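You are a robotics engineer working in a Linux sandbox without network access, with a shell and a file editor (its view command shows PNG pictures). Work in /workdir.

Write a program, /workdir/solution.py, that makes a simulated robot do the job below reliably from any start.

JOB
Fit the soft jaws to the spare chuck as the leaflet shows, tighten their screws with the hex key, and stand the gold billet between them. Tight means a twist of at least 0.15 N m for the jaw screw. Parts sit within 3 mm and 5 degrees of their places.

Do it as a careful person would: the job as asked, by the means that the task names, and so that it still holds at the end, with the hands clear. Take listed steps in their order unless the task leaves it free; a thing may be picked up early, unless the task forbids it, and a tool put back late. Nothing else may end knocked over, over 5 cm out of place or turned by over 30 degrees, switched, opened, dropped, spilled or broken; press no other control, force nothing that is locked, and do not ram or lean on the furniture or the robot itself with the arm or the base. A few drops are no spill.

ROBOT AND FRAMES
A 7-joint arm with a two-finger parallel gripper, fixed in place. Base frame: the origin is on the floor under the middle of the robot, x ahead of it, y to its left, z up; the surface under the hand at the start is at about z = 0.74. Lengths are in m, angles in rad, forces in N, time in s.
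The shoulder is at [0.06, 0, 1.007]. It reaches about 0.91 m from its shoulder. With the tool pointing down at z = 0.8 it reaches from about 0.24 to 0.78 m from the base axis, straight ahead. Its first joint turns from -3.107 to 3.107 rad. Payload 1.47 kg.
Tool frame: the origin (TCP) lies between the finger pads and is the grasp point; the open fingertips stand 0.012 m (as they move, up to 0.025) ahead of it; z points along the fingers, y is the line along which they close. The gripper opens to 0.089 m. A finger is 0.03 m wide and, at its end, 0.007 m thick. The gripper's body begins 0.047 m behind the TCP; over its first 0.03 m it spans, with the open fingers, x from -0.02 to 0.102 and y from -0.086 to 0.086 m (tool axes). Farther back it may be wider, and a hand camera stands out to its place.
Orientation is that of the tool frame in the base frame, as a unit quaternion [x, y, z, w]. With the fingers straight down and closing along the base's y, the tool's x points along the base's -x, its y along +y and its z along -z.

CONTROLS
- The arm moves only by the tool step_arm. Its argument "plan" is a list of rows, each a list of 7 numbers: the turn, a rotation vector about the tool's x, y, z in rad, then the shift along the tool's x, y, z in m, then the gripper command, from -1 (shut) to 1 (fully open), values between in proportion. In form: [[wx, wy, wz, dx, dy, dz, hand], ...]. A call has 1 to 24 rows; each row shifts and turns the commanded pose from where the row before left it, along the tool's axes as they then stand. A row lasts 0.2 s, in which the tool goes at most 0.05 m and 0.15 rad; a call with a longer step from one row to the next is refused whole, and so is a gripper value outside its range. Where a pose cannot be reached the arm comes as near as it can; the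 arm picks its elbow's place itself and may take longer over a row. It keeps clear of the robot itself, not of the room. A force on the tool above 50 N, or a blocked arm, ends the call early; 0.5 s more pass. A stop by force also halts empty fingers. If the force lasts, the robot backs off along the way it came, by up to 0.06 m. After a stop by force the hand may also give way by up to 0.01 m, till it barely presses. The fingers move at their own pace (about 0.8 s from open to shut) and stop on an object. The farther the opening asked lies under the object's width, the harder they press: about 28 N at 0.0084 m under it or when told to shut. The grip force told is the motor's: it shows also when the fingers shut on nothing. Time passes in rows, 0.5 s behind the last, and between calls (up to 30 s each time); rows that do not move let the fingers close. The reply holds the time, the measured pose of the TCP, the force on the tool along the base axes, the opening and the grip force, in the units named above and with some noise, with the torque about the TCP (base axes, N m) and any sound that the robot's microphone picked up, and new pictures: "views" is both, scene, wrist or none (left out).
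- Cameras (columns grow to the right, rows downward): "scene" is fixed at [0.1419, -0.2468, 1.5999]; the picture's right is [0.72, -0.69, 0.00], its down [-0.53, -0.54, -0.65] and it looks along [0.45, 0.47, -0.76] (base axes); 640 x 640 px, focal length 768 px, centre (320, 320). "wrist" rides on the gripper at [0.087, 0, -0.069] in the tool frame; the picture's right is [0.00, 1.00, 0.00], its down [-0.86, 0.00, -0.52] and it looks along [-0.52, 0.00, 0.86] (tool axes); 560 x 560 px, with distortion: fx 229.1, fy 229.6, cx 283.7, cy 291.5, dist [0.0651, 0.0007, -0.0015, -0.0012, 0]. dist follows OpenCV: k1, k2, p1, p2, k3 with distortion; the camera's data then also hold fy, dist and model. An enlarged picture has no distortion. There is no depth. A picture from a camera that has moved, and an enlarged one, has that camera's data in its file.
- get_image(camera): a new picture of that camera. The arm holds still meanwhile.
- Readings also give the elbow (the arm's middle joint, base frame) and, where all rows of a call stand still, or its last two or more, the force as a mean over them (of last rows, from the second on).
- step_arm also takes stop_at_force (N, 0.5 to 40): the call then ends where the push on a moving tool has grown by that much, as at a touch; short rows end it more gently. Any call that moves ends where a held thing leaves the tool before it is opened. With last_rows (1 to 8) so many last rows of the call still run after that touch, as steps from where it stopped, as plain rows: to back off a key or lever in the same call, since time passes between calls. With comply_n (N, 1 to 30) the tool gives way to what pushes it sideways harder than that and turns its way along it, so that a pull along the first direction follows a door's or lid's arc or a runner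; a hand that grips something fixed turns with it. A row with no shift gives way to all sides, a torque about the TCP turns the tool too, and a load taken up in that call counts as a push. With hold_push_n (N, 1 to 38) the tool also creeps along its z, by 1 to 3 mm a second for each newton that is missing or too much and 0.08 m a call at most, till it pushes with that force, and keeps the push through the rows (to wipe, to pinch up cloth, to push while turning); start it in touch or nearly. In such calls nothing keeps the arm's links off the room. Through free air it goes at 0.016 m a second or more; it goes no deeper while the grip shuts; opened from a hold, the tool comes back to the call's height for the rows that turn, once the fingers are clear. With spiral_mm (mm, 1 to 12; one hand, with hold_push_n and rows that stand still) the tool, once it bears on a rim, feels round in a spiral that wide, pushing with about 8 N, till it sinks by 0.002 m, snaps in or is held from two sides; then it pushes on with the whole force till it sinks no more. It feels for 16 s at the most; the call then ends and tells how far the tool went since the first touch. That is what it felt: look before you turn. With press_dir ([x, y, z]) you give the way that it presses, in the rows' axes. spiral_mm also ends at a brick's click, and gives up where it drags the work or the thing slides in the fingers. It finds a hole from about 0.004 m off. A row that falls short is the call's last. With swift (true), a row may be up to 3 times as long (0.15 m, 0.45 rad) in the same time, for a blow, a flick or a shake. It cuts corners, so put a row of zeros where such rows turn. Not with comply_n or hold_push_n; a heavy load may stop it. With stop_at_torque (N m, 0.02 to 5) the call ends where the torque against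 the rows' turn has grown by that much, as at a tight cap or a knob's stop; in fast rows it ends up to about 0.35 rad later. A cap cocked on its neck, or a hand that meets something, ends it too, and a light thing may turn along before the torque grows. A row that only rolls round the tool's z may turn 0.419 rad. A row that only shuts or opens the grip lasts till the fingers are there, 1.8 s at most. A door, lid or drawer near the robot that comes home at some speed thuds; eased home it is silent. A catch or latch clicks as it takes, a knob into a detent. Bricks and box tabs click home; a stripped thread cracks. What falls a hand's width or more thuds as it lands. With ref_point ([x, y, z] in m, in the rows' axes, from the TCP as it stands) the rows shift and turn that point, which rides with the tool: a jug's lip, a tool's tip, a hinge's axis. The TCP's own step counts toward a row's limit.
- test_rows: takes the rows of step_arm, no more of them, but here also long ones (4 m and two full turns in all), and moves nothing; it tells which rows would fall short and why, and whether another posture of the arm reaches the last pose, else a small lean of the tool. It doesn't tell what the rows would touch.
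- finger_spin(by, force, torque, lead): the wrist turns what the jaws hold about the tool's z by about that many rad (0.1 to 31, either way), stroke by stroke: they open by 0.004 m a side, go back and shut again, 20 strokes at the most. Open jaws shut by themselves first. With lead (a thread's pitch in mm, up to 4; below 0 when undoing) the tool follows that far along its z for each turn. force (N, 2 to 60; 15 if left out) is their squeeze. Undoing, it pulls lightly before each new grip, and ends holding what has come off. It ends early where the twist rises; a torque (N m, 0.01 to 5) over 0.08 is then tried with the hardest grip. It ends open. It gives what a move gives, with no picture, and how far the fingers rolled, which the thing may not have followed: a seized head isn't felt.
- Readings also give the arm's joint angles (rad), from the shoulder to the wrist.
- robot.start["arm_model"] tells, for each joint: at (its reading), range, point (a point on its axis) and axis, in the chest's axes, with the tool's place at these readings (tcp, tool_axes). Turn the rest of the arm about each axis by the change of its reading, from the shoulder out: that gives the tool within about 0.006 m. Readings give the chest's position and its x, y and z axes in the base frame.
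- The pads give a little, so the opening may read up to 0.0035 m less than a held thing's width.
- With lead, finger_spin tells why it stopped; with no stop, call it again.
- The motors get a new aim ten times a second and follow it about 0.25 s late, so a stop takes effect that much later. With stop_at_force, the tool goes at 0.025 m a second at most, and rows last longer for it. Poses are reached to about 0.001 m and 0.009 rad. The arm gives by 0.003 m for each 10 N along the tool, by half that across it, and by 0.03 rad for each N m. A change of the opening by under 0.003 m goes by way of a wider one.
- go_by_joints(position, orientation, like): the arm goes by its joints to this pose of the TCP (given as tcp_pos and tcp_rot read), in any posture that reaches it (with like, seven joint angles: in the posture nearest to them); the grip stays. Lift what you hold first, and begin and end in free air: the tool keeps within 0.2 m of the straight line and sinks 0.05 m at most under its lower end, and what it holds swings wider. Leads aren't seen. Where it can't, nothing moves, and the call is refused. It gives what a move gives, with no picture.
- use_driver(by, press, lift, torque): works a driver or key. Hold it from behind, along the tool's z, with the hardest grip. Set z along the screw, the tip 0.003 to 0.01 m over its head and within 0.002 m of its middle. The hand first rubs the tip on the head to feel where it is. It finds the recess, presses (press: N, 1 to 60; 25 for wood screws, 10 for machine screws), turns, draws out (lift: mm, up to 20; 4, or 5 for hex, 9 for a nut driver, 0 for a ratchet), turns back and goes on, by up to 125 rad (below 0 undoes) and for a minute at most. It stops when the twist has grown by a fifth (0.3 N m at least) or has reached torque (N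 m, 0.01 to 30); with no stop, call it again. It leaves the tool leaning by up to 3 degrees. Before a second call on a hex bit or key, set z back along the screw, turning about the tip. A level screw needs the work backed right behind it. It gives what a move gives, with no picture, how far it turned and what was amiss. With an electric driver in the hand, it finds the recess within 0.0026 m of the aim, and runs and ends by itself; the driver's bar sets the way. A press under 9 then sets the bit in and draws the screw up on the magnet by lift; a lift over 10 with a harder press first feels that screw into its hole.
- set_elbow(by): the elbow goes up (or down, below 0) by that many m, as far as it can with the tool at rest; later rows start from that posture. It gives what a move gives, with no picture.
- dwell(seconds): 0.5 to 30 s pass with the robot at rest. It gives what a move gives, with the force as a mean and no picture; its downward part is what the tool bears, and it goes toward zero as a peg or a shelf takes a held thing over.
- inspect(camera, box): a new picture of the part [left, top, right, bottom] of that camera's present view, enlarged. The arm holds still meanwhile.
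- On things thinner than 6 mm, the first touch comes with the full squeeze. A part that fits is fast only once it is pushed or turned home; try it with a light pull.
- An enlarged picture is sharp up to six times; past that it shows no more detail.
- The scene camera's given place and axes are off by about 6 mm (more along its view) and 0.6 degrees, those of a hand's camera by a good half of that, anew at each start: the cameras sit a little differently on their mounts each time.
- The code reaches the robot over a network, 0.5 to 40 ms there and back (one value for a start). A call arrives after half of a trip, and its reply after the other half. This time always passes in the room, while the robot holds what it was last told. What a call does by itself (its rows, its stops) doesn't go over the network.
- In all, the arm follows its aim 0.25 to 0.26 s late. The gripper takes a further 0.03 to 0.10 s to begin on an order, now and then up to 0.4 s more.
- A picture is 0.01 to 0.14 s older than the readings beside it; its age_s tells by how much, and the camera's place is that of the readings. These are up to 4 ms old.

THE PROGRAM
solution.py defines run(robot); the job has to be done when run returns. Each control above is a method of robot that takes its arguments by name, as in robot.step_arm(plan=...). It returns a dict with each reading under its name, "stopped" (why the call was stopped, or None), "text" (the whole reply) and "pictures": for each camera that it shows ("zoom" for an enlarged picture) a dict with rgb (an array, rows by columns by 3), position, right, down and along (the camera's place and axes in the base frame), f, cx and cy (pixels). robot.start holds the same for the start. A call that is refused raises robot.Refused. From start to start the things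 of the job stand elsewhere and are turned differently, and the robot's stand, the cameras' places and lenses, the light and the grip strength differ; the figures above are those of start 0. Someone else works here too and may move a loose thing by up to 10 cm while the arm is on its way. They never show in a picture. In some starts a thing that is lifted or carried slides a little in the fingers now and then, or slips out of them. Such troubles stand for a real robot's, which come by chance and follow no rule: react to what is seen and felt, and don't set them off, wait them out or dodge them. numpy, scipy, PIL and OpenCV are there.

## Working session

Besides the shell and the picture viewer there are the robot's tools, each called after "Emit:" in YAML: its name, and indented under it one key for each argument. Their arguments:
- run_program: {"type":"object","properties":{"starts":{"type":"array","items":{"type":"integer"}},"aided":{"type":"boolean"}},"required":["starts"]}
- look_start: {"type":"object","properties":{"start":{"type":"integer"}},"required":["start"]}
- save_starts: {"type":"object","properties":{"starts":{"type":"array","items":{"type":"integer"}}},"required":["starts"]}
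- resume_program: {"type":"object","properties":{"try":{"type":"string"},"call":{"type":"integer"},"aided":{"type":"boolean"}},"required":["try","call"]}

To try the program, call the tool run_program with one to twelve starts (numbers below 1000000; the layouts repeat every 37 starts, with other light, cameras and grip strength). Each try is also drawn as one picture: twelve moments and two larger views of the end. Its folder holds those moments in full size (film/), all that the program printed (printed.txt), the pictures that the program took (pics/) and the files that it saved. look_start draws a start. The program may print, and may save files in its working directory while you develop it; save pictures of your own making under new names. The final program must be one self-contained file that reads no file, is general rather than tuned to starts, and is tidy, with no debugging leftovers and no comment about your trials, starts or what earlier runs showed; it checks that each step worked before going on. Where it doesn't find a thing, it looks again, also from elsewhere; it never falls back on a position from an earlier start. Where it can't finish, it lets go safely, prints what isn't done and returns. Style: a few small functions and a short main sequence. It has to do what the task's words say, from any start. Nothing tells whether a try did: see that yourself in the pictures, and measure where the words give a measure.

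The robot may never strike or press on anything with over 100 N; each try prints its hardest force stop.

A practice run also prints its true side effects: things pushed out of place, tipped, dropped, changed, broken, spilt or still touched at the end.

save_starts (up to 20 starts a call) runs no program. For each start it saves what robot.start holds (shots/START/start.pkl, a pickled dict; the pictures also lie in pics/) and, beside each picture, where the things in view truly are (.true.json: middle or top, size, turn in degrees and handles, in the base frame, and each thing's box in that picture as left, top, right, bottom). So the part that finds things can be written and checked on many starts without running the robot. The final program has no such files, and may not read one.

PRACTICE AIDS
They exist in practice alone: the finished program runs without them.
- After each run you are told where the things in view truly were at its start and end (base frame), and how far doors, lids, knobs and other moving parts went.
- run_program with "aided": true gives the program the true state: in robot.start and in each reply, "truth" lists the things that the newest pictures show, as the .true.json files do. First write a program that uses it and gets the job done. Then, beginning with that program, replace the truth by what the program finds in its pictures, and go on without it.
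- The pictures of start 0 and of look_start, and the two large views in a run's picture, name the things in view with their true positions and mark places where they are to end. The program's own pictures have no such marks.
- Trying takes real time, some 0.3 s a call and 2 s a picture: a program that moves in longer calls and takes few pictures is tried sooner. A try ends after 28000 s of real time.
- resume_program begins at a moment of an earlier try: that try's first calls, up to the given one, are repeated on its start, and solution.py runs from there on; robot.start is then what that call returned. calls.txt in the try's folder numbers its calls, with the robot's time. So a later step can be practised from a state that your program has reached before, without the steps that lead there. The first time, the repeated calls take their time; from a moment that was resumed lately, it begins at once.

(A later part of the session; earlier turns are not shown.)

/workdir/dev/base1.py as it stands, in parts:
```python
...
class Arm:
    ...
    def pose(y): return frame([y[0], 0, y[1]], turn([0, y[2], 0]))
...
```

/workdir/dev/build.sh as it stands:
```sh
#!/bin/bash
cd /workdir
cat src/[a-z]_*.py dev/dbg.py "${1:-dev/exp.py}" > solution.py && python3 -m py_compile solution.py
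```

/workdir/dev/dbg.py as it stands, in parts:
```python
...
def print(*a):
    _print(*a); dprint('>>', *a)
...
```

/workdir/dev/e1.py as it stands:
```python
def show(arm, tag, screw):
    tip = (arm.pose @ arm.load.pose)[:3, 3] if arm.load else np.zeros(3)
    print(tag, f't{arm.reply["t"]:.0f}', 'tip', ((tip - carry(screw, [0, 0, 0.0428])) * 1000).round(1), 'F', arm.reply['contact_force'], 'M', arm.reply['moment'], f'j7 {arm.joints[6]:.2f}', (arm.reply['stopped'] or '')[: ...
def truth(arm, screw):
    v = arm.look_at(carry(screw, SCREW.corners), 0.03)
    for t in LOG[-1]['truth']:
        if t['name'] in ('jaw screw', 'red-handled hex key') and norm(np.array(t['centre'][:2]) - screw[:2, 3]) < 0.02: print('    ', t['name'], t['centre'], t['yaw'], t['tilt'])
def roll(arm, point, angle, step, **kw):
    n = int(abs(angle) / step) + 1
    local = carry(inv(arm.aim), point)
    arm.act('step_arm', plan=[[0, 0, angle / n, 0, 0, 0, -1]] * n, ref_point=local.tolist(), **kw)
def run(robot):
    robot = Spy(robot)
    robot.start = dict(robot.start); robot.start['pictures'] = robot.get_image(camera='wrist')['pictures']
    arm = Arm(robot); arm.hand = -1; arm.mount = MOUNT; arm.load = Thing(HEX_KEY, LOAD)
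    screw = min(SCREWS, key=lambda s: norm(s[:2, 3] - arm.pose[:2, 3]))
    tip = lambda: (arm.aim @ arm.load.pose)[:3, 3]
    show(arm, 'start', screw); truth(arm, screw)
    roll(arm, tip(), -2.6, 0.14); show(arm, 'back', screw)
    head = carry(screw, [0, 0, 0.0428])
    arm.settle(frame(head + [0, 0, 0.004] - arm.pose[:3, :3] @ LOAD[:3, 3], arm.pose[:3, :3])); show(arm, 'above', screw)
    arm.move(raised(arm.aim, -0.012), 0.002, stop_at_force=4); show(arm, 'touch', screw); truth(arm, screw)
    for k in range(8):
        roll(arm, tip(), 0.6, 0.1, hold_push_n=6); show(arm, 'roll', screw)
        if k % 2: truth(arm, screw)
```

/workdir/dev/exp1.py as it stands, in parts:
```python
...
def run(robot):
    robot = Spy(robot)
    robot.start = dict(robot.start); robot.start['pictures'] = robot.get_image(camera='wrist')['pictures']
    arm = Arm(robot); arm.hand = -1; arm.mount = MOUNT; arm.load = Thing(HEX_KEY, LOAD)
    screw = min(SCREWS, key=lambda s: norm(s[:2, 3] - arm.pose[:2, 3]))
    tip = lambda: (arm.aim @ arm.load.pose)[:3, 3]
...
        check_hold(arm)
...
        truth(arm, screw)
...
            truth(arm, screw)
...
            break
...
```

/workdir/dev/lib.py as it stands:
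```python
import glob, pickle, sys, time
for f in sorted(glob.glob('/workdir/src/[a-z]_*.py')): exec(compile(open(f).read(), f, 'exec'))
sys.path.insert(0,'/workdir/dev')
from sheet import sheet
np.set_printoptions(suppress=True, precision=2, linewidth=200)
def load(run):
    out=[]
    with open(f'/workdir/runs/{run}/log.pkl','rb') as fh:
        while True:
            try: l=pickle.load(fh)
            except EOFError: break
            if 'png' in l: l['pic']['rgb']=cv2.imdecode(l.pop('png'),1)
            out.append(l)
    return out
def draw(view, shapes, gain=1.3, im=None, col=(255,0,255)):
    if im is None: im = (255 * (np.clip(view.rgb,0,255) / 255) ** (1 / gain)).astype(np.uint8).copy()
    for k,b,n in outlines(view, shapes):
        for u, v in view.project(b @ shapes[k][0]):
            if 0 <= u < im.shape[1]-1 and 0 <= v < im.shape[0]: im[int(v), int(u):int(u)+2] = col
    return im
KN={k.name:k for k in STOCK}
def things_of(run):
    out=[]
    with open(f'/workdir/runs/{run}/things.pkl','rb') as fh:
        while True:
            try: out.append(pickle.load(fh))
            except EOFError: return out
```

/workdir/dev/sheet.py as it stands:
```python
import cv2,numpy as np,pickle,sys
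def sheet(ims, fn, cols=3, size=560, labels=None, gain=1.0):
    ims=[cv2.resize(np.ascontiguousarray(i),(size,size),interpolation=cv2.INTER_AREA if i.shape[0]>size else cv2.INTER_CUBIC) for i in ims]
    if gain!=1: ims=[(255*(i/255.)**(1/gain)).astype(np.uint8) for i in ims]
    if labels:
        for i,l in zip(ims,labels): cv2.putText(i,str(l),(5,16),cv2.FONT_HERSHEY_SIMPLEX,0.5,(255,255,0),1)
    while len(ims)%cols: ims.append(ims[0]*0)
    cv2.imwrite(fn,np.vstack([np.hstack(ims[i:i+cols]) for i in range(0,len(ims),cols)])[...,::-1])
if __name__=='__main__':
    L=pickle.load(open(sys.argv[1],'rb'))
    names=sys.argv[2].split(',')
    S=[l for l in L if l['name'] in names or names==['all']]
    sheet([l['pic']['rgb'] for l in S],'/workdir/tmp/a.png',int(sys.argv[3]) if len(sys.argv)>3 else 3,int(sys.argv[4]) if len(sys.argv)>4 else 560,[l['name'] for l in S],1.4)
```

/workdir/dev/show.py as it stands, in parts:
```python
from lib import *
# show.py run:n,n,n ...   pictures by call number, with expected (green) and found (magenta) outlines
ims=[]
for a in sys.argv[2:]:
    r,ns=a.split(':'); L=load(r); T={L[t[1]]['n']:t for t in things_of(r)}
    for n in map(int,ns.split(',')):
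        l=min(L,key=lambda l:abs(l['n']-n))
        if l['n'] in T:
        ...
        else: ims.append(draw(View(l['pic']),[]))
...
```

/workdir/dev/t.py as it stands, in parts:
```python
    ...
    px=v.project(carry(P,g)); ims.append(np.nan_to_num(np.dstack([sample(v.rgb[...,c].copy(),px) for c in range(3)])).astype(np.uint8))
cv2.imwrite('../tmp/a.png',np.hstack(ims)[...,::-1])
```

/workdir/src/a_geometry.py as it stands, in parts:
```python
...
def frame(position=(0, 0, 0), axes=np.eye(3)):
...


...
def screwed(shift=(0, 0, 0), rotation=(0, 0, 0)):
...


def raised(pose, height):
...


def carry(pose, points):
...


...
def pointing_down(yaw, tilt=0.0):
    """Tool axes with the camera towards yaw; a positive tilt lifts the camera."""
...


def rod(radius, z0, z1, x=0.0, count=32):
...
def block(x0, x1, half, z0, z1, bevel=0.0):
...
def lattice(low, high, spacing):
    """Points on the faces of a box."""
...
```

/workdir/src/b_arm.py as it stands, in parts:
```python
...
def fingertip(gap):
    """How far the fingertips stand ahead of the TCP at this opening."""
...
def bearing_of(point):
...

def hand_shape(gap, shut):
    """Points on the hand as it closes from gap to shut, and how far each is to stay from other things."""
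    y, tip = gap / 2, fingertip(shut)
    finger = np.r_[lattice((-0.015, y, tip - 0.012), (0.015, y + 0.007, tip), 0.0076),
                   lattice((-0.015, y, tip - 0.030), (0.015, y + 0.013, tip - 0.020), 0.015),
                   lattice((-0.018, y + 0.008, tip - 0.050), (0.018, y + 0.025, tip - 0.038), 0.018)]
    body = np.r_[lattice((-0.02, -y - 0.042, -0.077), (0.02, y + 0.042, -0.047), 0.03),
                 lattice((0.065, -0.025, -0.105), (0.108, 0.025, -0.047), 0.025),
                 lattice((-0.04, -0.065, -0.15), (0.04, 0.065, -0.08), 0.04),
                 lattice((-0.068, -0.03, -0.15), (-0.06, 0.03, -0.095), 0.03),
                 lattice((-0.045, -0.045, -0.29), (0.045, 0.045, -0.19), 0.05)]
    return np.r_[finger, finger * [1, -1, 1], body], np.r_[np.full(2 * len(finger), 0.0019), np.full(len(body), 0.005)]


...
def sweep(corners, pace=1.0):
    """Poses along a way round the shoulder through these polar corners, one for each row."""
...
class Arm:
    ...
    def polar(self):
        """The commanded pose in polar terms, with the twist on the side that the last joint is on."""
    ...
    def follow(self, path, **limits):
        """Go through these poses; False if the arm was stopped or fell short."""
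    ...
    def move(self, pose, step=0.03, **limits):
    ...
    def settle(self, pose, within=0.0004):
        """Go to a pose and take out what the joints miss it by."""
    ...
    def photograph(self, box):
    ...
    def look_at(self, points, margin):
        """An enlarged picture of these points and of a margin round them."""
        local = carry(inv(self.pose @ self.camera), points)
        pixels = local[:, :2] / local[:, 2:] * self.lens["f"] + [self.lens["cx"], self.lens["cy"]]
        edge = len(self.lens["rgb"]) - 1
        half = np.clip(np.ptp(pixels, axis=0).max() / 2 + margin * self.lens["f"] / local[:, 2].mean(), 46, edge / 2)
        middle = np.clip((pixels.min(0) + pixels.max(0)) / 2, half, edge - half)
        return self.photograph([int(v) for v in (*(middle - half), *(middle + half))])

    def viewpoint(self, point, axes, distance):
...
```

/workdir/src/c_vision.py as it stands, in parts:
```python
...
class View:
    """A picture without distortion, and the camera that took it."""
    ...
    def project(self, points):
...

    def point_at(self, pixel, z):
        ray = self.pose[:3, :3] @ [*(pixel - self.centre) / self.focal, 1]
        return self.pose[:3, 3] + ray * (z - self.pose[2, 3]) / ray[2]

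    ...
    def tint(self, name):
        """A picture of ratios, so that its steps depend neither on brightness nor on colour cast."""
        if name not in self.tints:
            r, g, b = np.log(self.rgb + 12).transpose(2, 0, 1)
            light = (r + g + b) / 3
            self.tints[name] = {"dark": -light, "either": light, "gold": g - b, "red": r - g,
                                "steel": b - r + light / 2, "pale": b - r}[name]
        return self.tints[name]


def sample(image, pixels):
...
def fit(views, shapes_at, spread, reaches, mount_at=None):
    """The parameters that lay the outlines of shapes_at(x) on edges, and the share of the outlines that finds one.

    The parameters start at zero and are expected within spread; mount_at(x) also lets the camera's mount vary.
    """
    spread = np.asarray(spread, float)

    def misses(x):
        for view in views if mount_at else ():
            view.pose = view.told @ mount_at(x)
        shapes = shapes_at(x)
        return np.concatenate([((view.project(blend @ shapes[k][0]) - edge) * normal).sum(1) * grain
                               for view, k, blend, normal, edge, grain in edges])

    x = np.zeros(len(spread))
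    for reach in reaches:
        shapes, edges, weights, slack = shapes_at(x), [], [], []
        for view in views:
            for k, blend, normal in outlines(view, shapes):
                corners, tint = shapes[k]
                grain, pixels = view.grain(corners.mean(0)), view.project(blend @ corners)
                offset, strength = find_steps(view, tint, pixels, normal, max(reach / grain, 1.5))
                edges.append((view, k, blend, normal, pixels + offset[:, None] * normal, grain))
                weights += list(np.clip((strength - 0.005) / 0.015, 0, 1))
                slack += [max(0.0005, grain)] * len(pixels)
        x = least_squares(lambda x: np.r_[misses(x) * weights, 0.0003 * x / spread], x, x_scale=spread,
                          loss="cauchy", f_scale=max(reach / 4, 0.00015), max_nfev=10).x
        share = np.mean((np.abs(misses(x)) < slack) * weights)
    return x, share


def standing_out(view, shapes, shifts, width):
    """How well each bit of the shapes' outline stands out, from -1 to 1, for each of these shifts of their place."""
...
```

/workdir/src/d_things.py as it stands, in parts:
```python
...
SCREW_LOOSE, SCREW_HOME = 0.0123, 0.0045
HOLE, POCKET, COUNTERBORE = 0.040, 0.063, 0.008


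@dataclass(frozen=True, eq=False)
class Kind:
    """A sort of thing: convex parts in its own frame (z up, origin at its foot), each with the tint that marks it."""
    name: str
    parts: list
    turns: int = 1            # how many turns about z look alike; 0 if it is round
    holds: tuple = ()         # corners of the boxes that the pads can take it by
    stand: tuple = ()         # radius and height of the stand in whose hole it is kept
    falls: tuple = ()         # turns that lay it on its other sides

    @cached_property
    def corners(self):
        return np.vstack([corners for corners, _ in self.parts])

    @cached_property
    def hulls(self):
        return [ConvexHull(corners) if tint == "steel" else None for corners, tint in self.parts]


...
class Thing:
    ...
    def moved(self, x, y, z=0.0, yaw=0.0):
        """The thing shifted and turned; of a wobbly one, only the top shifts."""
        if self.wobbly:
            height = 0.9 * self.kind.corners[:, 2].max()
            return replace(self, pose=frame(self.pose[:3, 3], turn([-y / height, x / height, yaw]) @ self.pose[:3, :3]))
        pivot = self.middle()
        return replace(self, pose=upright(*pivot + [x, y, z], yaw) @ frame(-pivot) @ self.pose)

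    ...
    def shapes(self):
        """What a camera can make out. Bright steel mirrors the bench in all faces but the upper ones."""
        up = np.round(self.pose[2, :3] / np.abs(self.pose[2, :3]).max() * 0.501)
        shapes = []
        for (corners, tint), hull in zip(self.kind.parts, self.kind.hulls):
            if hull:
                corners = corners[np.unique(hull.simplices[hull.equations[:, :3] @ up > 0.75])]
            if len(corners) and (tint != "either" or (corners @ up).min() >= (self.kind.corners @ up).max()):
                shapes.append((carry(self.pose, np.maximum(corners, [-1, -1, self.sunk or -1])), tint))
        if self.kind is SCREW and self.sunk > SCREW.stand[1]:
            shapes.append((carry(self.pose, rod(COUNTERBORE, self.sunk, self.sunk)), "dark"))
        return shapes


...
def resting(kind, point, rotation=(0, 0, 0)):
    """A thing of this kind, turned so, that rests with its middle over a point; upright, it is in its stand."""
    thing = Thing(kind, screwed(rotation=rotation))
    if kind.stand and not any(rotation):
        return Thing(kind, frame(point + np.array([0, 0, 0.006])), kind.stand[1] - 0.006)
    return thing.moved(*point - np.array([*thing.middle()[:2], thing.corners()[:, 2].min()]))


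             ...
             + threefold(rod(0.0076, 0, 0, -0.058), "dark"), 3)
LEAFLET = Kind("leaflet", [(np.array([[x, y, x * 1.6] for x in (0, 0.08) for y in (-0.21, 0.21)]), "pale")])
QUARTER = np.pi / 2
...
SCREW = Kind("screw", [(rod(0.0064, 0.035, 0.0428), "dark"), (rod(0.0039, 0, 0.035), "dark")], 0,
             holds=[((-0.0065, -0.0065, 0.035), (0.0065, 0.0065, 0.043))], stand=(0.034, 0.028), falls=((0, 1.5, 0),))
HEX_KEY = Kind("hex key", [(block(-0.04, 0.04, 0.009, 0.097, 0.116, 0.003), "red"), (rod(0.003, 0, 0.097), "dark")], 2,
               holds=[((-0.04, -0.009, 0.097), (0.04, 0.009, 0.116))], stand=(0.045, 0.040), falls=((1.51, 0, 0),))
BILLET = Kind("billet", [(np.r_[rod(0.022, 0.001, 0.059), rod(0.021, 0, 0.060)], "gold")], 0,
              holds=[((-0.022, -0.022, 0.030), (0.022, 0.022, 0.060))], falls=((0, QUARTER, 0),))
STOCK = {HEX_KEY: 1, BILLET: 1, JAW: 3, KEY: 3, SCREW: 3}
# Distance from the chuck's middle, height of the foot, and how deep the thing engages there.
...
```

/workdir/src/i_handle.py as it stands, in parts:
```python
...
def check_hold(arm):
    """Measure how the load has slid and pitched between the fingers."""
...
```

```bash
cd /workdir/dev && python3 - <<'EOF'
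s=open('e1.py').read()
s=s[:s.index("    show(arm, 'start', screw)")]
s+='''    head = carry(screw, [0, 0, 0.0428]); b = bearing_of(head)
    arm.move(raised(arm.aim, 0.02))
    for k in range(7):
        row = arm.polar(); goal = row.copy(); goal[3] = 2.5
        arm.follow(sweep([row, goal]))
        check_hold(arm)
        axes = pointing_down(b + 2.5)
        arm.settle(frame(head + [0, 0, 0.005] - axes @ arm.load.pose[:3, 3], axes))
        arm.move(raised(arm.aim, -0.022), 0.002, stop_at_force=4); show(arm, 'touch', screw)
        for j in range(2):
            roll(arm, tip(), 2.5, 0.125, hold_push_n=6, stop_at_torque=0.3); show(arm, ' roll', screw)
            if arm.reply['stopped']: break
        truth(arm, screw)
        if arm.reply['stopped']:
            print(arm.reply['stopped'])
            for j in range(4):
                roll(arm, tip(), 0.03, 0.02); show(arm, ' more', screw)
            truth(arm, screw)
            roll(arm, tip(), -0.15, 0.05); show(arm, ' ease', screw); truth(arm, screw)
            arm.move(raised(arm.aim, 0.02), 0.003); check_hold(arm)
            break
        arm.move(raised(arm.aim, 0.02), 0.003)
'''
open('e2.py','w').write(s)
EOF
cat c1.py e2.py > exp1.py && ./build.sh dev/exp1.py
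```

```text
(no output)
```

Emit:
resume_program:
  try: "021_start1"
  call: 357
  aided: true

```text
start 1: the program ran to its end; ended at 748 s after 126 calls; force stops 0; side effects: jaw key is still touched; picture: runs/023_start1/film.png
truly, at the start (base frame, m): brass drive key middle [0.42, 0.369, 0.749], turned 61.0 degrees; soft jaw middle [0.702, 0.386, 0.755], turned 17.0 degrees; brass drive key middle [0.533, 0.423, 0.749], turned -13.0 degrees; soft jaw middle [0.611, 0.442, 0.755], turned -34.0 degrees; brass drive key middle [0.516, 0.459, 0.749], turned -8.0 degrees; soft jaw middle [0.547, 0.572, 0.755], turned 2.0 degrees; anodized setting billet middle [0.705, 0.04, 0.77], turned 9.0 degrees; jaw screw middle [0.562, 0.052, 0.767], turned -57.0 degrees; jaw screw middle [0.587, 0.014, 0.767], turned -57.0 degrees; jaw screw middle [0.612, -0.025, 0.767], turned -57.0 degrees; screw rack middle [0.587, 0.014, 0.754], turned -57.0 degrees
truly, at the end (base frame, m): soft jaw middle [0.636, 0.22, 0.835], turned 0.0 degrees; soft jaw middle [0.442, 0.46, 0.755], turned 142.0 degrees; brass drive key middle [0.559, 0.166, 0.821], turned 60.0 degrees; soft jaw middle [0.567, 0.26, 0.835], turned 120.0 degrees; anodized setting billet middle [0.705, 0.04, 0.77], turned 9.0 degrees; jaw screw middle [0.63, 0.22, 0.84], turned -59.0 degrees; jaw screw middle [0.57, 0.255, 0.834], turned -61.0 degrees; jaw screw middle [0.57, 0.186, 0.84], turned -59.0 degrees; red-handled hex key middle [0.569, 0.253, 0.93], turned 63.0 degrees; screw rack middle [0.587, 0.014, 0.754], turned -56.0 degrees; leaflet middle [0.884, 0.239, 0.873], turned -84.0 degrees; key holder middle [0.718, -0.041, 0.76], turned -109.0 degrees
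 56.0 0
     red-handled hex key [0.568, 0.25, 0.918] 63.0 0
touch t572 tip [-0.3 -0.3 -2. ] F [0.0, 0.6, 1.2] M [0.02, -0.05, 0.03] j7 -2.51 stopped in row 7: the force on the tool changed by as much a
 roll t577 tip [ 0.2 -0.2 -2.6] F [-0.7, -0.5, 5.0] M [-0.08, 0.05, 0.05] j7 -0.07 
 roll t581 tip [ 1.2 -0.6 -3.1] F [0.7, -0.8, 4.0] M [-0.04, -0.06, 0.01] j7 2.35 
     jaw screw [0.57, 0.255, 0.838] 147.0 0
     red-handled hex key [0.568, 0.25, 0.918] 63.0 0
touch t600 tip [ 0.5  0.4 -2.8] F [-0.5, 0.3, 0.2] M [-0.04, 0.01, 0.0] j7 -2.49 stopped in row 7: the force on the tool changed by as much a
 roll t605 tip [ 1.8 -0.1 -3.5] F [-1.0, 0.0, 6.9] M [-0.07, 0.12, 0.02] j7 -0.06 
 roll t610 tip [ 2.6 -0.6 -3.8] F [0.4, 0.9, 4.8] M [0.09, -0.09, 0.01] j7 2.37 
     jaw screw [0.57, 0.255, 0.837] -103.0 0
     red-handled hex key [0.569, 0.249, 0.917] 63.0 1
touch t635 tip [-0.1 -0.1 -4.2] F [0.4, -0.8, 0.4] M [0.01, -0.05, -0.03] j7 -2.46 stopped in row 8: the force on the tool changed by as much a
 roll t639 tip [ 0.7  0.3 -4.7] F [-0.1, -1.4, 5.8] M [-0.08, 0.04, 0.0] j7 -0.03 
 roll t644 tip [ 1.9 -0.3 -5. ] F [0.5, 0.0, 6.4] M [-0.03, -0.02, 0.01] j7 2.39 
     jaw screw [0.57, 0.255, 0.836] -1.0 0
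     red-handled hex key [0.569, 0.25, 0.916] 63.0 0
touch t669 tip [-0.2 -0.2 -4.9] F [-0.5, 0.0, 1.1] M [0.0, -0.02, 0.02] j7 -2.46 stopped in row 8: the force on the tool changed by as much a
 roll t674 tip [ 0.8  0.  -5.4] F [-0.7, -0.4, 5.2] M [-0.12, 0.12, 0.01] j7 -0.03 
 roll t678 tip [ 2.1 -0.4 -5.7] F [0.0, -1.3, 6.4] M [-0.11, -0.03, 0.0] j7 2.40 
     jaw screw [0.57, 0.255, 0.835] 98.0 0
     red-handled hex key [0.569, 0.249, 0.915] 63.0 0
touch t701 tip [ 0.7 -0.  -5.9] F [0.2, -0.3, -0.4] M [-0.02, 0.0, -0.02] j7 -2.46 stopped in row 9: the force on the tool changed by as much a
 roll t706 tip [ 0.5  0.6 -6.3] F [-1.3, -1.1, 5.0] M [-0.03, 0.13, 0.0] j7 -0.03 
 roll t710 tip [ 1.4 -0.5 -6.8] F [-1.1, -1.3, 6.0] M [-0.11, 0.09, 0.01] j7 2.40 
     jaw screw [0.57, 0.255, 0.834] -170.0 0
     red-handled hex key [0.568, 0.249, 0.914] 64.0 0
touch t735 tip [ 0.6  0.4 -5.3] F [0.5, -0.1, -0.2] M [-0.01, 0.0, 0.0] j7 -2.45 stopped in row 9: the force on the tool changed by as much a
 roll t740 tip [ 1.2  0.5 -5.8] F [-0.9, -0.3, 6.9] M [-0.06, 0.06, -0.01] j7 -0.02 
 roll t745 tip [ 2.   0.1 -6.3] F [1.1, -0.5, 4.9] M [-0.09, -0.05, -0.01] j7 2.41 
     jaw screw [0.57, 0.255, 0.834] -61.0 0
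     red-handled hex key [0.571, 0.253, 0.913] 63.0 0
```

```bash
cd /workdir && grep "hold" runs/023_start1/dbg.txt | cut -c1-150; cd dev && python3 show.py 420 023_start1:$(grep hold ../runs/023_start1/dbg.txt | awk '{print $1}' | head -3 | paste -sd,) 021_start1:348,520,523
```

```text
5 t542   hold [-0.4  5.9 -1.7] share 0.84 err0 [0.4 0.  4.3 0.4] err [ 2.2 -0.3 -1.5  0.4]
16 t568   hold [-0.2  2.6 -0.2] share 0.69 err0 [ 2.  -0.5  0.6  0.4] err [ 2.4 -0.5 -2.   0.4]
29 t594   hold [ 0.3 -0.1 -0.1] share 0.73 err0 [ 2.6 -0.6 -1.7  0.3] err [ 2.5 -0.6 -1.6  0.3]
44 t623   hold [-0.1  0.2  0.1] share 0.94 err0 [ 2.7 -0.1 -1.3  0.3] err [ 2.7 -0.1 -1.5  0.3]
67 t657   hold [-0.3 -0.3 -0. ] share 0.94 err0 [ 2.8  0.  -1.9  0.3] err [ 3.1 -0.1 -1.7  0.3]
90 t692   hold [ 0.2  5.6 -0.3] share 0.94 err0 [ 3.2 -0.5  3.6 -0.3] err [ 3.3 -0.5 -1.9 -0.3]
107 t723   hold [0.7 1.9 1.6] share 0.79 err0 [ 3.4 -0.4  1.5  0.5] err [ 0.9  0.  -0.5  0.5]
```

View /workdir/tmp/a.png

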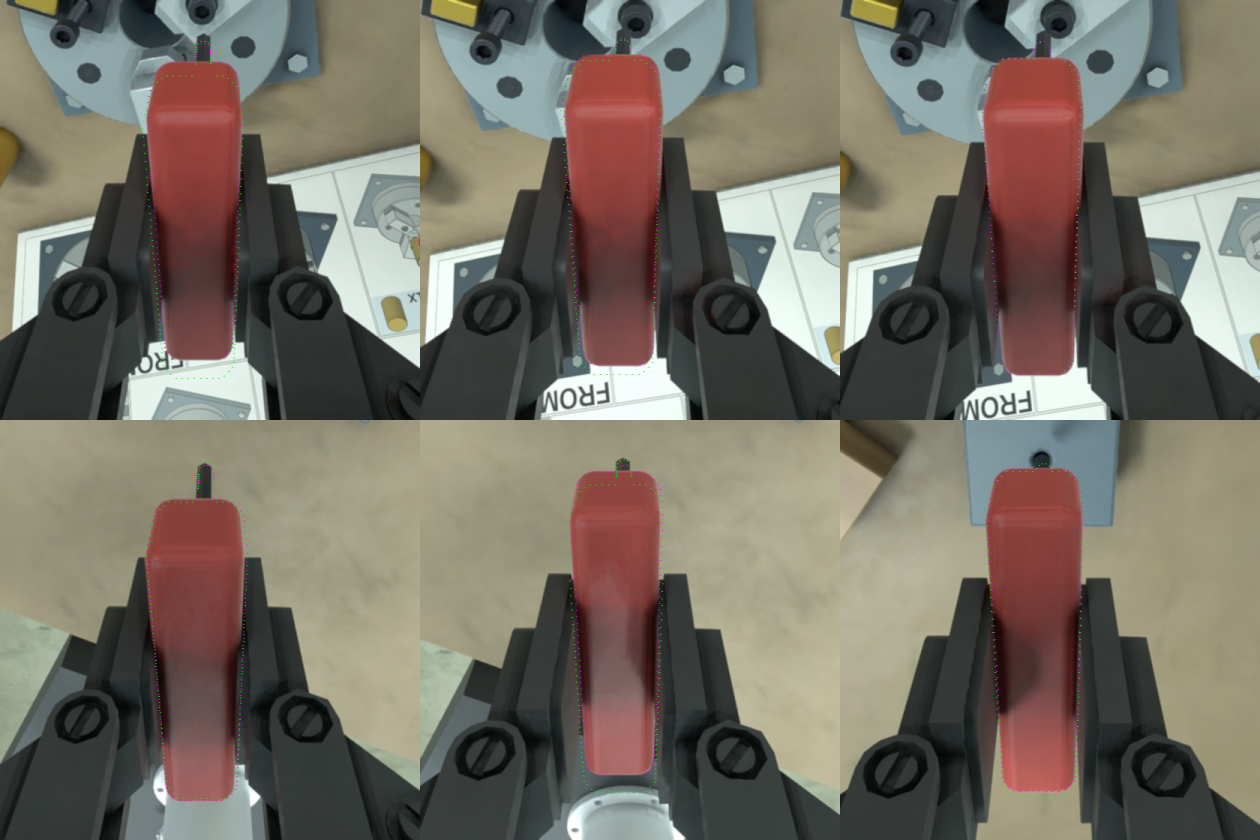

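```bash
cd /workdir/dev && cat > thold.py <<'EOF'
from lib import *
def measure(view, pose, load):
    hinge = frame(np.mean(HEX_KEY.holds[0], 0))
    def key(load, dx=0.0, dz=0.0, pitch=0.0):
        return replace(load, pose=frame([dx, 0, dz]) @ load.pose @ hinge @ screwed(rotation=[0, pitch, 0]) @ inv(hinge))
    def shapes(load):
        return replace(load, pose=pose @ load.pose).shapes()
    for reach in (0.008, 0.002, 0.001):
        x, _ = fit([view], lambda x: shapes(key(load, *x))[:1], [0.003, 0.005], (reach, reach / 2))
        load = key(load, *x)
        handle = shapes(load)[:1]
        def score(p):
            s = standing_out(view, handle + shapes(key(load, pitch=p))[1:], np.zeros((1, 3)), 0.0005)
            return (s - 0.4).sum()
        load = key(load, pitch=max(np.linspace(-16, 16, 33) * reach, key=score))
    x, share = fit([view], lambda x: handle + shapes(key(load, pitch=x[0]))[1:], [0.05], (0.001, 0.0005))
    return key(load, pitch=x[0]), share
ims=[]
for r in sys.argv[1:]:
    L=load(r)
    for what,i,k,p0,sunk,p1,M,P in things_of(r):
        if what=='hold' and k=='hex key':
            v=View(L[i]['pic'],M); t=time.time(); got,share=measure(v,P,Thing(HEX_KEY,inv(P)@p0))
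            T=[t for t in L[i]['truth'] if t['name'].startswith('red')][0]
            e=lambda p:((inv(P)[:3,:3]@(carry(p,[0,0,.058])-T['centre']))*1000).round(1)
            print(r,L[i]['n'],'old',e(p1),'new',e(P@got.pose),f'pitch {np.degrees(got.pose[0,2]):.1f} true tilt {T["tilt"]} z {got.pose[2,3]*1000:.1f} share {share:.2f} {time.time()-t:.1f}s')
            ims.append(draw(v,replace(got,pose=P@got.pose).shapes())[:330,150:490])
sheet(ims[:24],'../tmp/a.png',8,160)
EOF
python3 thold.py 023_start1 021_start1 021_start11 | cut -c5-
```

```text
start1 5 old [-2.3  0.1  1.5] new [ 0.9  0.1 -0.6] pitch 1.0 true tilt 0 z 112.3 share 0.73 0.3s
start1 16 old [-2.4 -0.1  2. ] new [-0.1 -0.1  0.6] pitch 1.4 true tilt 0 z 115.6 share 0.67 0.4s
start1 29 old [-2.5 -0.1  1.6] new [ 0.7 -0.1 -0.6] pitch 1.3 true tilt 0 z 114.7 share 0.72 0.3s
start1 44 old [-2.6  0.4  1.5] new [-1.1  0.4  3.1] pitch 0.9 true tilt 0 z 118.6 share 0.89 0.4s
start1 67 old [-3.   0.5  1.7] new [-1.5  0.5  3. ] pitch 1.0 true tilt 0 z 118.2 share 0.88 0.4s
start1 90 old [-3.3  0.1  1.9] new [-0.3  0.1  0.4] pitch 1.1 true tilt 0 z 120.9 share 0.86 0.4s
start1 107 old [-0.9  0.2  0.5] new [-0.1  0.2 -0. ] pitch 1.2 true tilt 0 z 124.0 share 0.76 0.4s
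start1 348 old [ 0.2  0.  -0.4] new [ 0.7  0.  -0.7] pitch 0.9 true tilt 0 z 108.3 share 0.78 0.3s
start1 362 old [ 0.8  0.4 -0.4] new [ 1.   0.4 -0.5] pitch 1.2 true tilt 0 z 107.9 share 0.84 0.4s
start1 375 old [ 0.3 -0.  -0.1] new [ 0.5 -0.  -0.1] pitch 1.5 true tilt 1 z 108.0 share 0.85 0.3s
start1 383 old [ 0.4 -0.2  0.2] new [ 0.8 -0.2 -0.3] pitch 2.1 true tilt 1 z 107.0 share 0.84 0.4s
start1 402 old [ 0.1  0.1 -0.2] new [ 0.4  0.1 -0.6] pitch 2.7 true tilt 2 z 106.7 share 0.79 0.3s
start1 410 old [ 0.4 -0.8  0. ] new [ 0.5 -0.8 -0.1] pitch 1.8 true tilt 1 z 113.8 share 0.74 0.4s
start1 426 old [ 1.   0.2 -0.9] new [ 1.2  0.2 -1.1] pitch 0.7 true tilt 0 z 115.4 share 0.80 0.4s
start1 445 old [ 1.   0.1 -0.2] new [ 1.2  0.1 -0.6] pitch 1.0 true tilt 0 z 115.8 share 0.77 0.4s
start1 455 old [0.6 0.1 0.1] new [ 0.8  0.1 -0.1] pitch 1.1 true tilt 0 z 115.8 share 0.79 0.3s
start1 464 old [ 0.9  0.1 -1.1] new [ 0.7  0.1 -0.9] pitch 0.1 true tilt 1 z 118.5 share 0.74 0.4s
start1 483 old [ 0.9 -0.2 -0.5] new [ 1.1 -0.2 -0.7] pitch 0.3 true tilt 1 z 121.8 share 0.76 0.4s
start1 493 old [ 0.6  0.5 -0.3] new [ 0.7  0.5 -0.4] pitch -0.0 true tilt 1 z 120.5 share 0.76 0.4s
start1 507 old [ 0.7 -0.3 -0.2] new [ 0.8 -0.3 -0.4] pitch 1.2 true tilt 1 z 120.3 share 0.78 0.4s
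start1 520 old [-1.  -0.3  0.3] new [ 0.8 -0.3 -0.2] pitch 2.1 true tilt 1 z 126.3 share 0.83 0.3s
start1 523 old [-3.1 -0.5  2.3] new [ 0.6 -0.5  2.8] pitch 1.5 true tilt 2 z 129.8 share 0.87 0.3s
start1 534 old [-1.8  1.1  0.1] new [2.5 1.1 1. ] pitch 3.9 true tilt 1 z 129.4 share 0.71 0.3s
start1 585 old [ 0.8  0.  -0.1] new [0.8 0.  0.2] pitch 1.0 true tilt 0 z 109.4 share 0.81 0.3s
start1 594 old [ 1.   0.4 -0.3] new [ 1.2  0.4 -0.4] pitch 1.1 true tilt 1 z 111.1 share 0.87 0.4s
start1 608 old [0.6 0.  0.2] new [ 1.1  0.  -0.1] pitch 1.6 true tilt 1 z 113.1 share 0.81 0.3s
start1 621 old [0.1 0.2 0.1] new [2.7 0.2 1.6] pitch -0.7 true tilt 1 z 114.9 share 0.72 0.4s
start11 370 old [2.3 0.3 1.7] new [ 0.9  0.1 -0.1] pitch 28.9 true tilt 0 z 87.8 share 0.94 0.3s
start11 398 old [-0.2  0.4  1.1] new [0.5 0.4 0.7] pitch -1.5 true tilt 2 z 108.7 share 0.86 0.3s
start11 415 old [ 0.6 -0.4  0.4] new [ 0.8 -0.4  0.1] pitch -1.1 true tilt 2 z 110.7 share 0.73 0.3s
start11 426 old [-3.1  0.3  1.8] new [ 1.   0.3 -0.7] pitch 0.9 true tilt 0 z 119.4 share 0.84 0.3s
start11 429 old [0.3 0.2 0. ] new [ 0.3  0.2 -0. ] pitch 0.8 true tilt 4 z 120.0 share 0.78 0.4s
start11 441 old [-0.4 -0.8 -0.2] new [-0.  -0.8 -0.4] pitch 1.1 true tilt 0 z 118.9 share 0.70 0.3s
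start11 463 old [-3.7  0.2  2.4] new [-1.5  0.2  3.6] pitch 1.3 true tilt 1 z 121.6 share 0.84 0.4s
start11 485 old [ 0.8 -0.1 -0.5] new [ 0.7 -0.1 -0.4] pitch 2.0 true tilt 3 z 116.7 share 0.78 0.4s
start11 540 old [-0.8  0.8  0.6] new [ 0.2  0.8 -0.1] pitch 4.4 true tilt 4 z 107.3 share 0.85 0.4s
start11 543 old [-0.6  0.7  0. ] new [-0.3  0.7  0.1] pitch 4.1 true tilt 1 z 107.9 share 0.83 0.3s
start11 577 old [ 0.7 -0.3 -0.1] new [ 0.9 -0.3 -0.4] pitch 1.4 true tilt 1 z 109.8 share 0.70 0.3s
start11 585 old [-3.2  0.2  2. ] new [-1.   0.2  3.3] pitch 0.7 true tilt 1 z 121.3 share 0.92 0.3s
start11 605 old [-2.9 -0.4  1.5] new [ 0.5 -0.4 -0.3] pitch 0.7 true tilt 0 z 118.1 share 0.82 0.4s
start11 616 old [-1.5 -0.1  0.7] new [ 0.1 -0.1  1. ] pitch 0.7 true tilt 0 z 119.4 share 0.75 0.3s
start11 635 old [-2.3 -0.5  1.4] new [ 0.1 -0.5  1.7] pitch 0.4 true tilt 0 z 126.0 share 0.74 0.4s
start11 654 old [-2.8  0.   1.8] new [-1.1  0.   3.8] pitch 0.4 true tilt 0 z 127.9 share 0.91 0.4s
start11 673 old [-3.1 -0.7  1.6] new [-0.7 -0.7  2.3] pitch 0.6 true tilt 0 z 126.2 share 0.83 0.4s
start11 692 old [-2.6  0.1  2. ] new [-0.3  0.1  3.5] pitch 1.2 true tilt 1 z 127.5 share 0.91 0.4s
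start11 695 old [-4.4  0.6  1.8] new [-16.3   0.6   7.1] pitch 13.9 true tilt 3 z 134.9 share 0.77 0.4s
start11 721 old [-0.7  0.3  1.2] new [-6.5  0.3 -1.2] pitch 5.6 true tilt 2 z 106.5 share 0.56 0.4s
start11 733 old [ 0.2 -0.2  0.7] new [ 0.4 -0.2  0.8] pitch -1.7 true tilt 3 z 109.0 share 0.80 0.4s
start11 748 old [ 0.1 -0.5  0.2] new [ 0.  -0.5  0.3] pitch -1.2 true tilt 2 z 111.3 share 0.75 0.4s
start11 763 old [ 0.2 -0.  -0.2] new [ 0.3 -0.  -0.3] pitch -0.9 true tilt 2 z 110.8 share 0.71 0.4s
start11 782 old [-0.1  0.6  0.1] new [ 0.4  0.6 -0.2] pitch -0.6 true tilt 2 z 110.8 share 0.73 0.3s
start11 792 old [ 0.5 -0.2  0.2] new [ 0.7 -0.2 -0.1] pitch -0.6 true tilt 1 z 109.9 share 0.71 0.4s
start11 811 old [-0.9  0.2  1. ] new [0.7 0.2 0.2] pitch -0.2 true tilt 1 z 110.2 share 0.83 0.3s
start11 820 old [-0.2  0.3  0.2] new [ 0.3  0.3 -0.3] pitch 1.6 true tilt 1 z 109.9 share 0.73 0.4s
start11 831 old [ 0.3 -0.2  0.2] new [ 0.4 -0.2  0.1] pitch 2.0 true tilt 1 z 109.8 share 0.72 0.3s
start11 839 old [-1.4 -0.5  1.1] new [-0.  -0.5  0.4] pitch 2.0 true tilt 1 z 110.1 share 0.86 0.4s
start11 858 old [-0.9 -0.2  0.3] new [ 0.1 -0.2 -0.1] pitch 2.0 true tilt 1 z 110.0 share 0.85 0.4s
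start11 870 old [-2.9 -0.3  1.4] new [-1.1 -0.3  3.3] pitch 0.4 true tilt 1 z 120.4 share 0.91 0.4s
start11 889 old [-2.2 -0.4  1.9] new [ 0.1 -0.4  1.8] pitch 0.3 true tilt 0 z 117.5 share 0.77 0.4s
start11 904 old [-2.7 -0.   1.9] new [-0.8 -0.   3.1] pitch 0.4 true tilt 0 z 118.7 share 0.91 0.4s
start11 920 old [-2.7 -0.4  1.9] new [-0.7 -0.4  3.3] pitch 0.4 true tilt 0 z 119.0 share 0.92 0.4s
start11 931 old [-0.   0.5 -0.2] new [3.4 0.5 2.6] pitch -3.6 true tilt 3 z 118.6 share 0.69 0.4s
start11 953 old [-1.1 -0.1  1.3] new [ 0.3 -0.1  0.5] pitch 0.8 true tilt 1 z 114.8 share 0.81 0.4s
start11 975 old [ 0.6 -0.1  0.6] new [-3.8 -0.1  3.4] pitch 4.0 true tilt 1 z 117.1 share 0.84 0.4s
start11 997 old [-2.8  0.5  1.4] new [ 0.1  0.5 -0.3] pitch 1.6 true tilt 1 z 113.0 share 0.71 0.4s
start11 1019 old [ 0.7 -0.3 -0.4] new [ 1.1 -0.3 -1. ] pitch 1.8 true tilt 2 z 111.4 share 0.68 0.3s
start11 1027 old [-0.5 -0.4  0.6] new [-0.3 -0.4  0.4] pitch 2.1 true tilt 0 z 111.3 share 0.82 0.3s
```

```bash
cd /workdir/dev && cat > t.py <<'EOF'
from lib import *
ims=[]
for r,ns in (('021_start1',(339,639,523)),('021_start11',(695,398,1027))):
    L=load(r)
    for n in ns:
        l=min(L,key=lambda l:abs(l['n']-n)); ims.append(l['pic']['rgb'])
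for r in ('021_start1','021_start17','021_start11'):
    L=load(r); ims.append(L[9]['pic']['rgb'])
    print([(t['name'],t['centre'],t['size'],t['yaw']) for t in L[9]['truth'] if t['name'] in('screw rack','key holder','red-handled hex key')])
sheet(ims,'../tmp/a.png',3,420)
EOF
python3 t.py; cat tsurvey.py; ls ../runs | grep -c 01[89]_
```

```text
[('red-handled hex key', [0.718, -0.041, 0.804], [0.08, 0.018, 0.116], -109.0), ('screw rack', [0.587, 0.014, 0.754], [0.14, 0.05, 0.028], -57.0), ('key holder', [0.718, -0.041, 0.76], [0.064, 0.064, 0.04], -109.0)]
[('red-handled hex key', [0.553, -0.14, 0.804], [0.08, 0.018, 0.116], -98.0), ('screw rack', [0.499, 0.025, 0.754], [0.14, 0.05, 0.028], -93.0), ('key holder', [0.553, -0.14, 0.76], [0.064, 0.064, 0.04], -98.0)]
[('red-handled hex key', [0.839, -0.259, 0.804], [0.08, 0.018, 0.116], -129.0), ('screw rack', [0.632, -0.253, 0.754], [0.14, 0.05, 0.028], -66.0), ('key holder', [0.839, -0.259, 0.76], [0.064, 0.064, 0.04], -129.0)]
from lib import *
NAMES={'brass drive key':KEY,'soft jaw':JAW,'jaw screw':SCREW,'red-handled hex key':HEX_KEY,'anodized setting billet':BILLET}
fallen=int(sys.argv[1]); ims=[]
for r in sys.argv[2:]:
    L=load(r); M,F=pickle.load(open(f'../runs/{r}/cal2.pkl','rb'))
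    t=time.time()
    views=[View(l['pic'],M) for l in (L[7:10] if 'joints' in L[0] else L[6:9])]
    truth={(t['name'],tuple(t['centre'])):t for l in L for t in l['truth']}.values()
    b=Bench(Thing(CHUCK,F)); b.leaflet=[find_leaflet(b,views)]
    P=inv(b.chuck)@inv(b.leaflet[0][0])@frame([-0.08,0,-0.156])
    line_=f'{r} leaf {(P[:2,3]*1000).round()} {np.degrees(np.arctan2(-P[0,1],P[1,1])):.0f} '
    pics=[draw(v,[(carry(b.chuck@P,block(0,0,0.21,0,0.31)),'pale')]) for v in views]
    for kind,n in STOCK.items():
        f=spot(b,views,kind,fallen); T=[t for t in truth if NAMES.get(t['name']) is kind]; line_+=f'| {kind.name[:3]} '
        b.loose+=f[:n]; worst=0
        for th in f:
            t_=min(T,key=lambda t:norm(th.middle()-t['centre'])); d=norm(th.middle()-t_['centre'])*1000
            dy=(np.degrees(heading(th.pose))-t_['yaw']+180/kind.turns)%(360/kind.turns)-180/kind.turns if kind.turns else 0
            if d>4 or abs(dy)>7 or th.pose[2,2]<0.9: line_+=f'({d:.1f},{dy:.0f}{"F" if th.pose[2,2]<0.9 else ""}) '
            for v,im in zip(views,pics): draw(v,th.shapes(),im=im,col=(255,0,255) if d<20 else (0,255,0))
        if len(f)!=n: line_+=f'N={len(f)} '
    b.stands=[s for th in b.loose for s in th.stands()]
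    names={k:k.name for k in STOCK}
    pickle.dump((F,b.leaflet,[(th.kind.name,th.pose,th.sunk) for th in b.loose]),open(f'../tmp/layout{int(r.split("start")[1])%37}.pkl','wb'))
    h=b.loose[0]; hb=bearing_of(h.middle())
    print(line_,f'hex r {norm((h.middle()-SHOULDER)[:2]):.3f} rel {(np.degrees(heading(h.pose)-hb)+90)%180-90:.0f} {time.time()-t:.0f}s',flush=True); ims+=pics
sheet(ims[:12],'../tmp/a.png',3,560)
23
```

View /workdir/tmp/a.png

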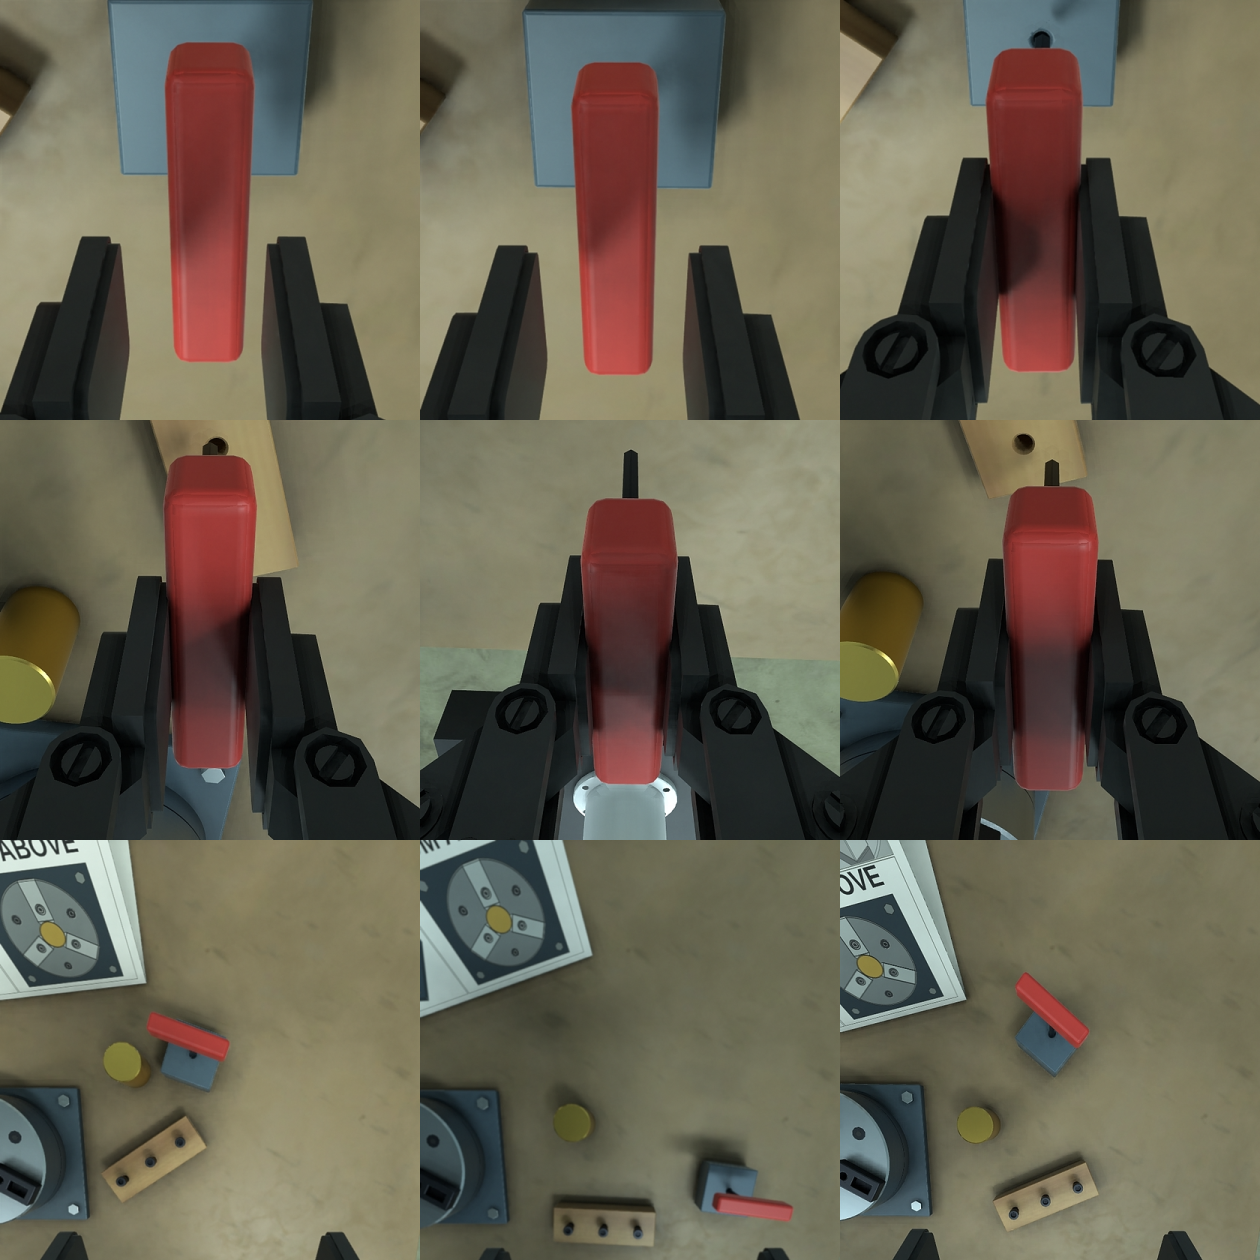

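```bash
cd /workdir && cp -r src tmp/src_021 && python3 - <<'EOF'
import re
def sub(f, a, b, n=1):
    s=open(f).read(); assert s.count(a)>=1, (f,a); open(f,'w').write(s.replace(a,b) if n==0 else s.replace(a,b,n))
# ---- arm
f='src/b_arm.py'
sub(f,'''def hand_shape(gap, shut):
    """Points on the hand as it closes from gap to shut, and how far each is to stay from other things."""
    y, tip = gap / 2, fingertip(shut)
    finger = np.r_[lattice((-0.015, y, tip - 0.012), (0.015, y + 0.007, tip), 0.0076),
                   lattice((-0.015, y, tip - 0.030), (0.015, y + 0.013, tip - 0.020), 0.015),
                   lattice((-0.018, y + 0.008, tip - 0.050), (0.018, y + 0.025, tip - 0.038), 0.018)]
''','''def fingers(gap, shut):
    """Points on each finger as the hand closes from gap to shut."""
    y, tip = gap / 2, fingertip(shut)
    finger = np.r_[lattice((-0.015, y, tip - 0.012), (0.015, y + 0.007, tip), 0.0076),
                   lattice((-0.015, y, tip - 0.030), (0.015, y + 0.013, tip - 0.020), 0.015),
                   lattice((-0.018, y + 0.008, tip - 0.050), (0.018, y + 0.025, tip - 0.038), 0.018)]
    return [finger, finger * [1, -1, 1]]


def hand_shape(gap, shut):
    """Points on the whole hand, and how far each is to stay from other things."""
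    y, pair = gap / 2, np.vstack(fingers(gap, shut))
''')
sub(f,'''    return np.r_[finger, finger * [1, -1, 1], body], np.r_[np.full(2 * len(finger), 0.0019), np.full(len(body), 0.005)]''',
'''    return np.r_[pair, body], np.r_[np.full(len(pair), 0.0019), np.full(len(body), 0.005)]''')
sub(f,'''        """An enlarged picture of these points and of a margin round them."""''','''        """An enlarged picture of these points and of a margin round them, blank where the fingers or the load are."""''')
sub(f,'''        return self.photograph([int(v) for v in (*(middle - half), *(middle + half))])
''','''        view = self.photograph([int(v) for v in (*(middle - half), *(middle + half))])
        cargo = [carry(self.load.pose, self.load.kind.parts[0][0])] if self.load else []
        for corners in fingers(self.gap, self.gap) + cargo:
            view.blank(carry(self.pose, corners))
        return view
''')
# ---- vision
f='src/c_vision.py'
sub(f,'''    def point_at(self, pixel, z):''','''    def blank(self, corners):
        cv2.fillConvexPoly(self.rgb, cv2.convexHull(self.project(corners).astype(np.int32)), [np.nan] * 3)

    def point_at(self, pixel, z):''')
sub(f,'''"steel": b - r + light / 2, "pale": b - r}[name]''','''"steel": b - r + light / 2, "blue": b - r, "wood": r - b}[name]''')
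sub(f,'''and the share of the outlines that finds one.''','''and the share of those in view that finds one.''')
sub(f,'''        shapes, edges, weights, slack = shapes_at(x), [], [], []''','''        shapes, edges, weights, slack, in_view = shapes_at(x), [], [], [], []''')
sub(f,'''                slack += [max(0.0005, grain)] * len(pixels)
''','''                slack += [max(0.0005, grain)] * len(pixels)
                in_view += list(np.isfinite(sample(view.tint(tint), pixels[None])[0]))
''')
sub(f,'''        share = np.mean((np.abs(misses(x)) < slack) * weights)''','''        share = np.mean((np.abs(misses(x)) < slack) * weights) / max(np.mean(in_view), 0.5)''')
# ---- things
f='src/d_things.py'
sub(f,'''    stand: tuple = ()         # radius and height of the stand in whose hole it is kept
    falls: tuple = ()         # turns that lay it on its other sides
''','''    falls: tuple = ()         # turns that lay it on its other sides
    stand: object = None      # the kind of stand in whose hole it is kept
    holes: tuple = ()         # if it is such a stand, where along x its holes are
''')
sub(f,'''    @cached_property
    def hulls(self):''','''    @cached_property
    def height(self):
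        return self.corners[:, 2].max()

    @cached_property
    def hulls(self):''')
sub(f,'''0.9 * self.kind.corners[:, 2].max()''','''0.9 * self.kind.height''')
sub(f,'''self.sunk > SCREW.stand[1]''','''self.sunk > RACK.height''')
sub(f,'''        return Thing(kind, frame(point + np.array([0, 0, 0.006])), kind.stand[1] - 0.006)''','''        return Thing(kind, frame(point + np.array([0, 0, HOLE_FLOOR])), kind.stand.height - HOLE_FLOOR)''')
sub(f,'''HOLE, POCKET, COUNTERBORE = 0.040, 0.063, 0.008
''','''HOLE, POCKET, COUNTERBORE = 0.040, 0.063, 0.008
HOLE_FLOOR = 0.006
''')
sub(f,'''NOSE = ''','''def drilled(name, length, width, height, tint, holes):
    parts = [(block(-length / 2, length / 2, width / 2, 0, height, 0.0015), tint)]
    return Kind(name, parts + [(rod(0.0044, height, height, x), "either") for x in holes], 2 + 2 * (length == width), holes=holes)


NOSE = ''')
sub(f,'''for y in (-0.21, 0.21)]), "pale")])''','''for y in (-0.21, 0.21)]), "blue")])
RACK = drilled("screw rack", 0.140, 0.050, 0.028, "wood", (-0.046, 0, 0.046))
HOLDER = drilled("key holder", 0.064, 0.064, 0.040, "blue", (0,))''')
sub(f,'''stand=(0.034, 0.028), falls=((0, 1.5, 0),))''','''falls=((0, 1.5, 0),), stand=RACK)''')
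sub(f,'''stand=(0.045, 0.040), falls=((1.51, 0, 0),))''','''falls=((1.51, 0, 0),), stand=HOLDER)
TIP = Kind("hex key's tip", [(rod(0.0035, 0, 0.012, count=6), "dark")], 0)''')
sub(f,'''STOCK = {HEX_KEY: 1,''','''STOCK = {HOLDER: 1, RACK: 1, HEX_KEY: 1,''')
EOF
ls runs/*/cal2.pkl | wc -l; ls runs/*/cal2.pkl | sed 's/runs.//; s/.cal2.pkl//' | tr '\n' ' '
```

```text
37
016_start0 016_start23 016_start3 016_start7 017_start1 017_start10 017_start11 017_start12 017_start13 017_start14 017_start2 017_start4 017_start5 017_start6 017_start8 017_start9 018_start15 018_start16 018_start17 018_start18 018_start19 018_start21 018_start22 018_start24 018_start25 019_start20 019_start26 019_start27 019_start28 019_start29 019_start30 019_start31 019_start32 019_start33 019_start34 019_start35 019_start36 
```

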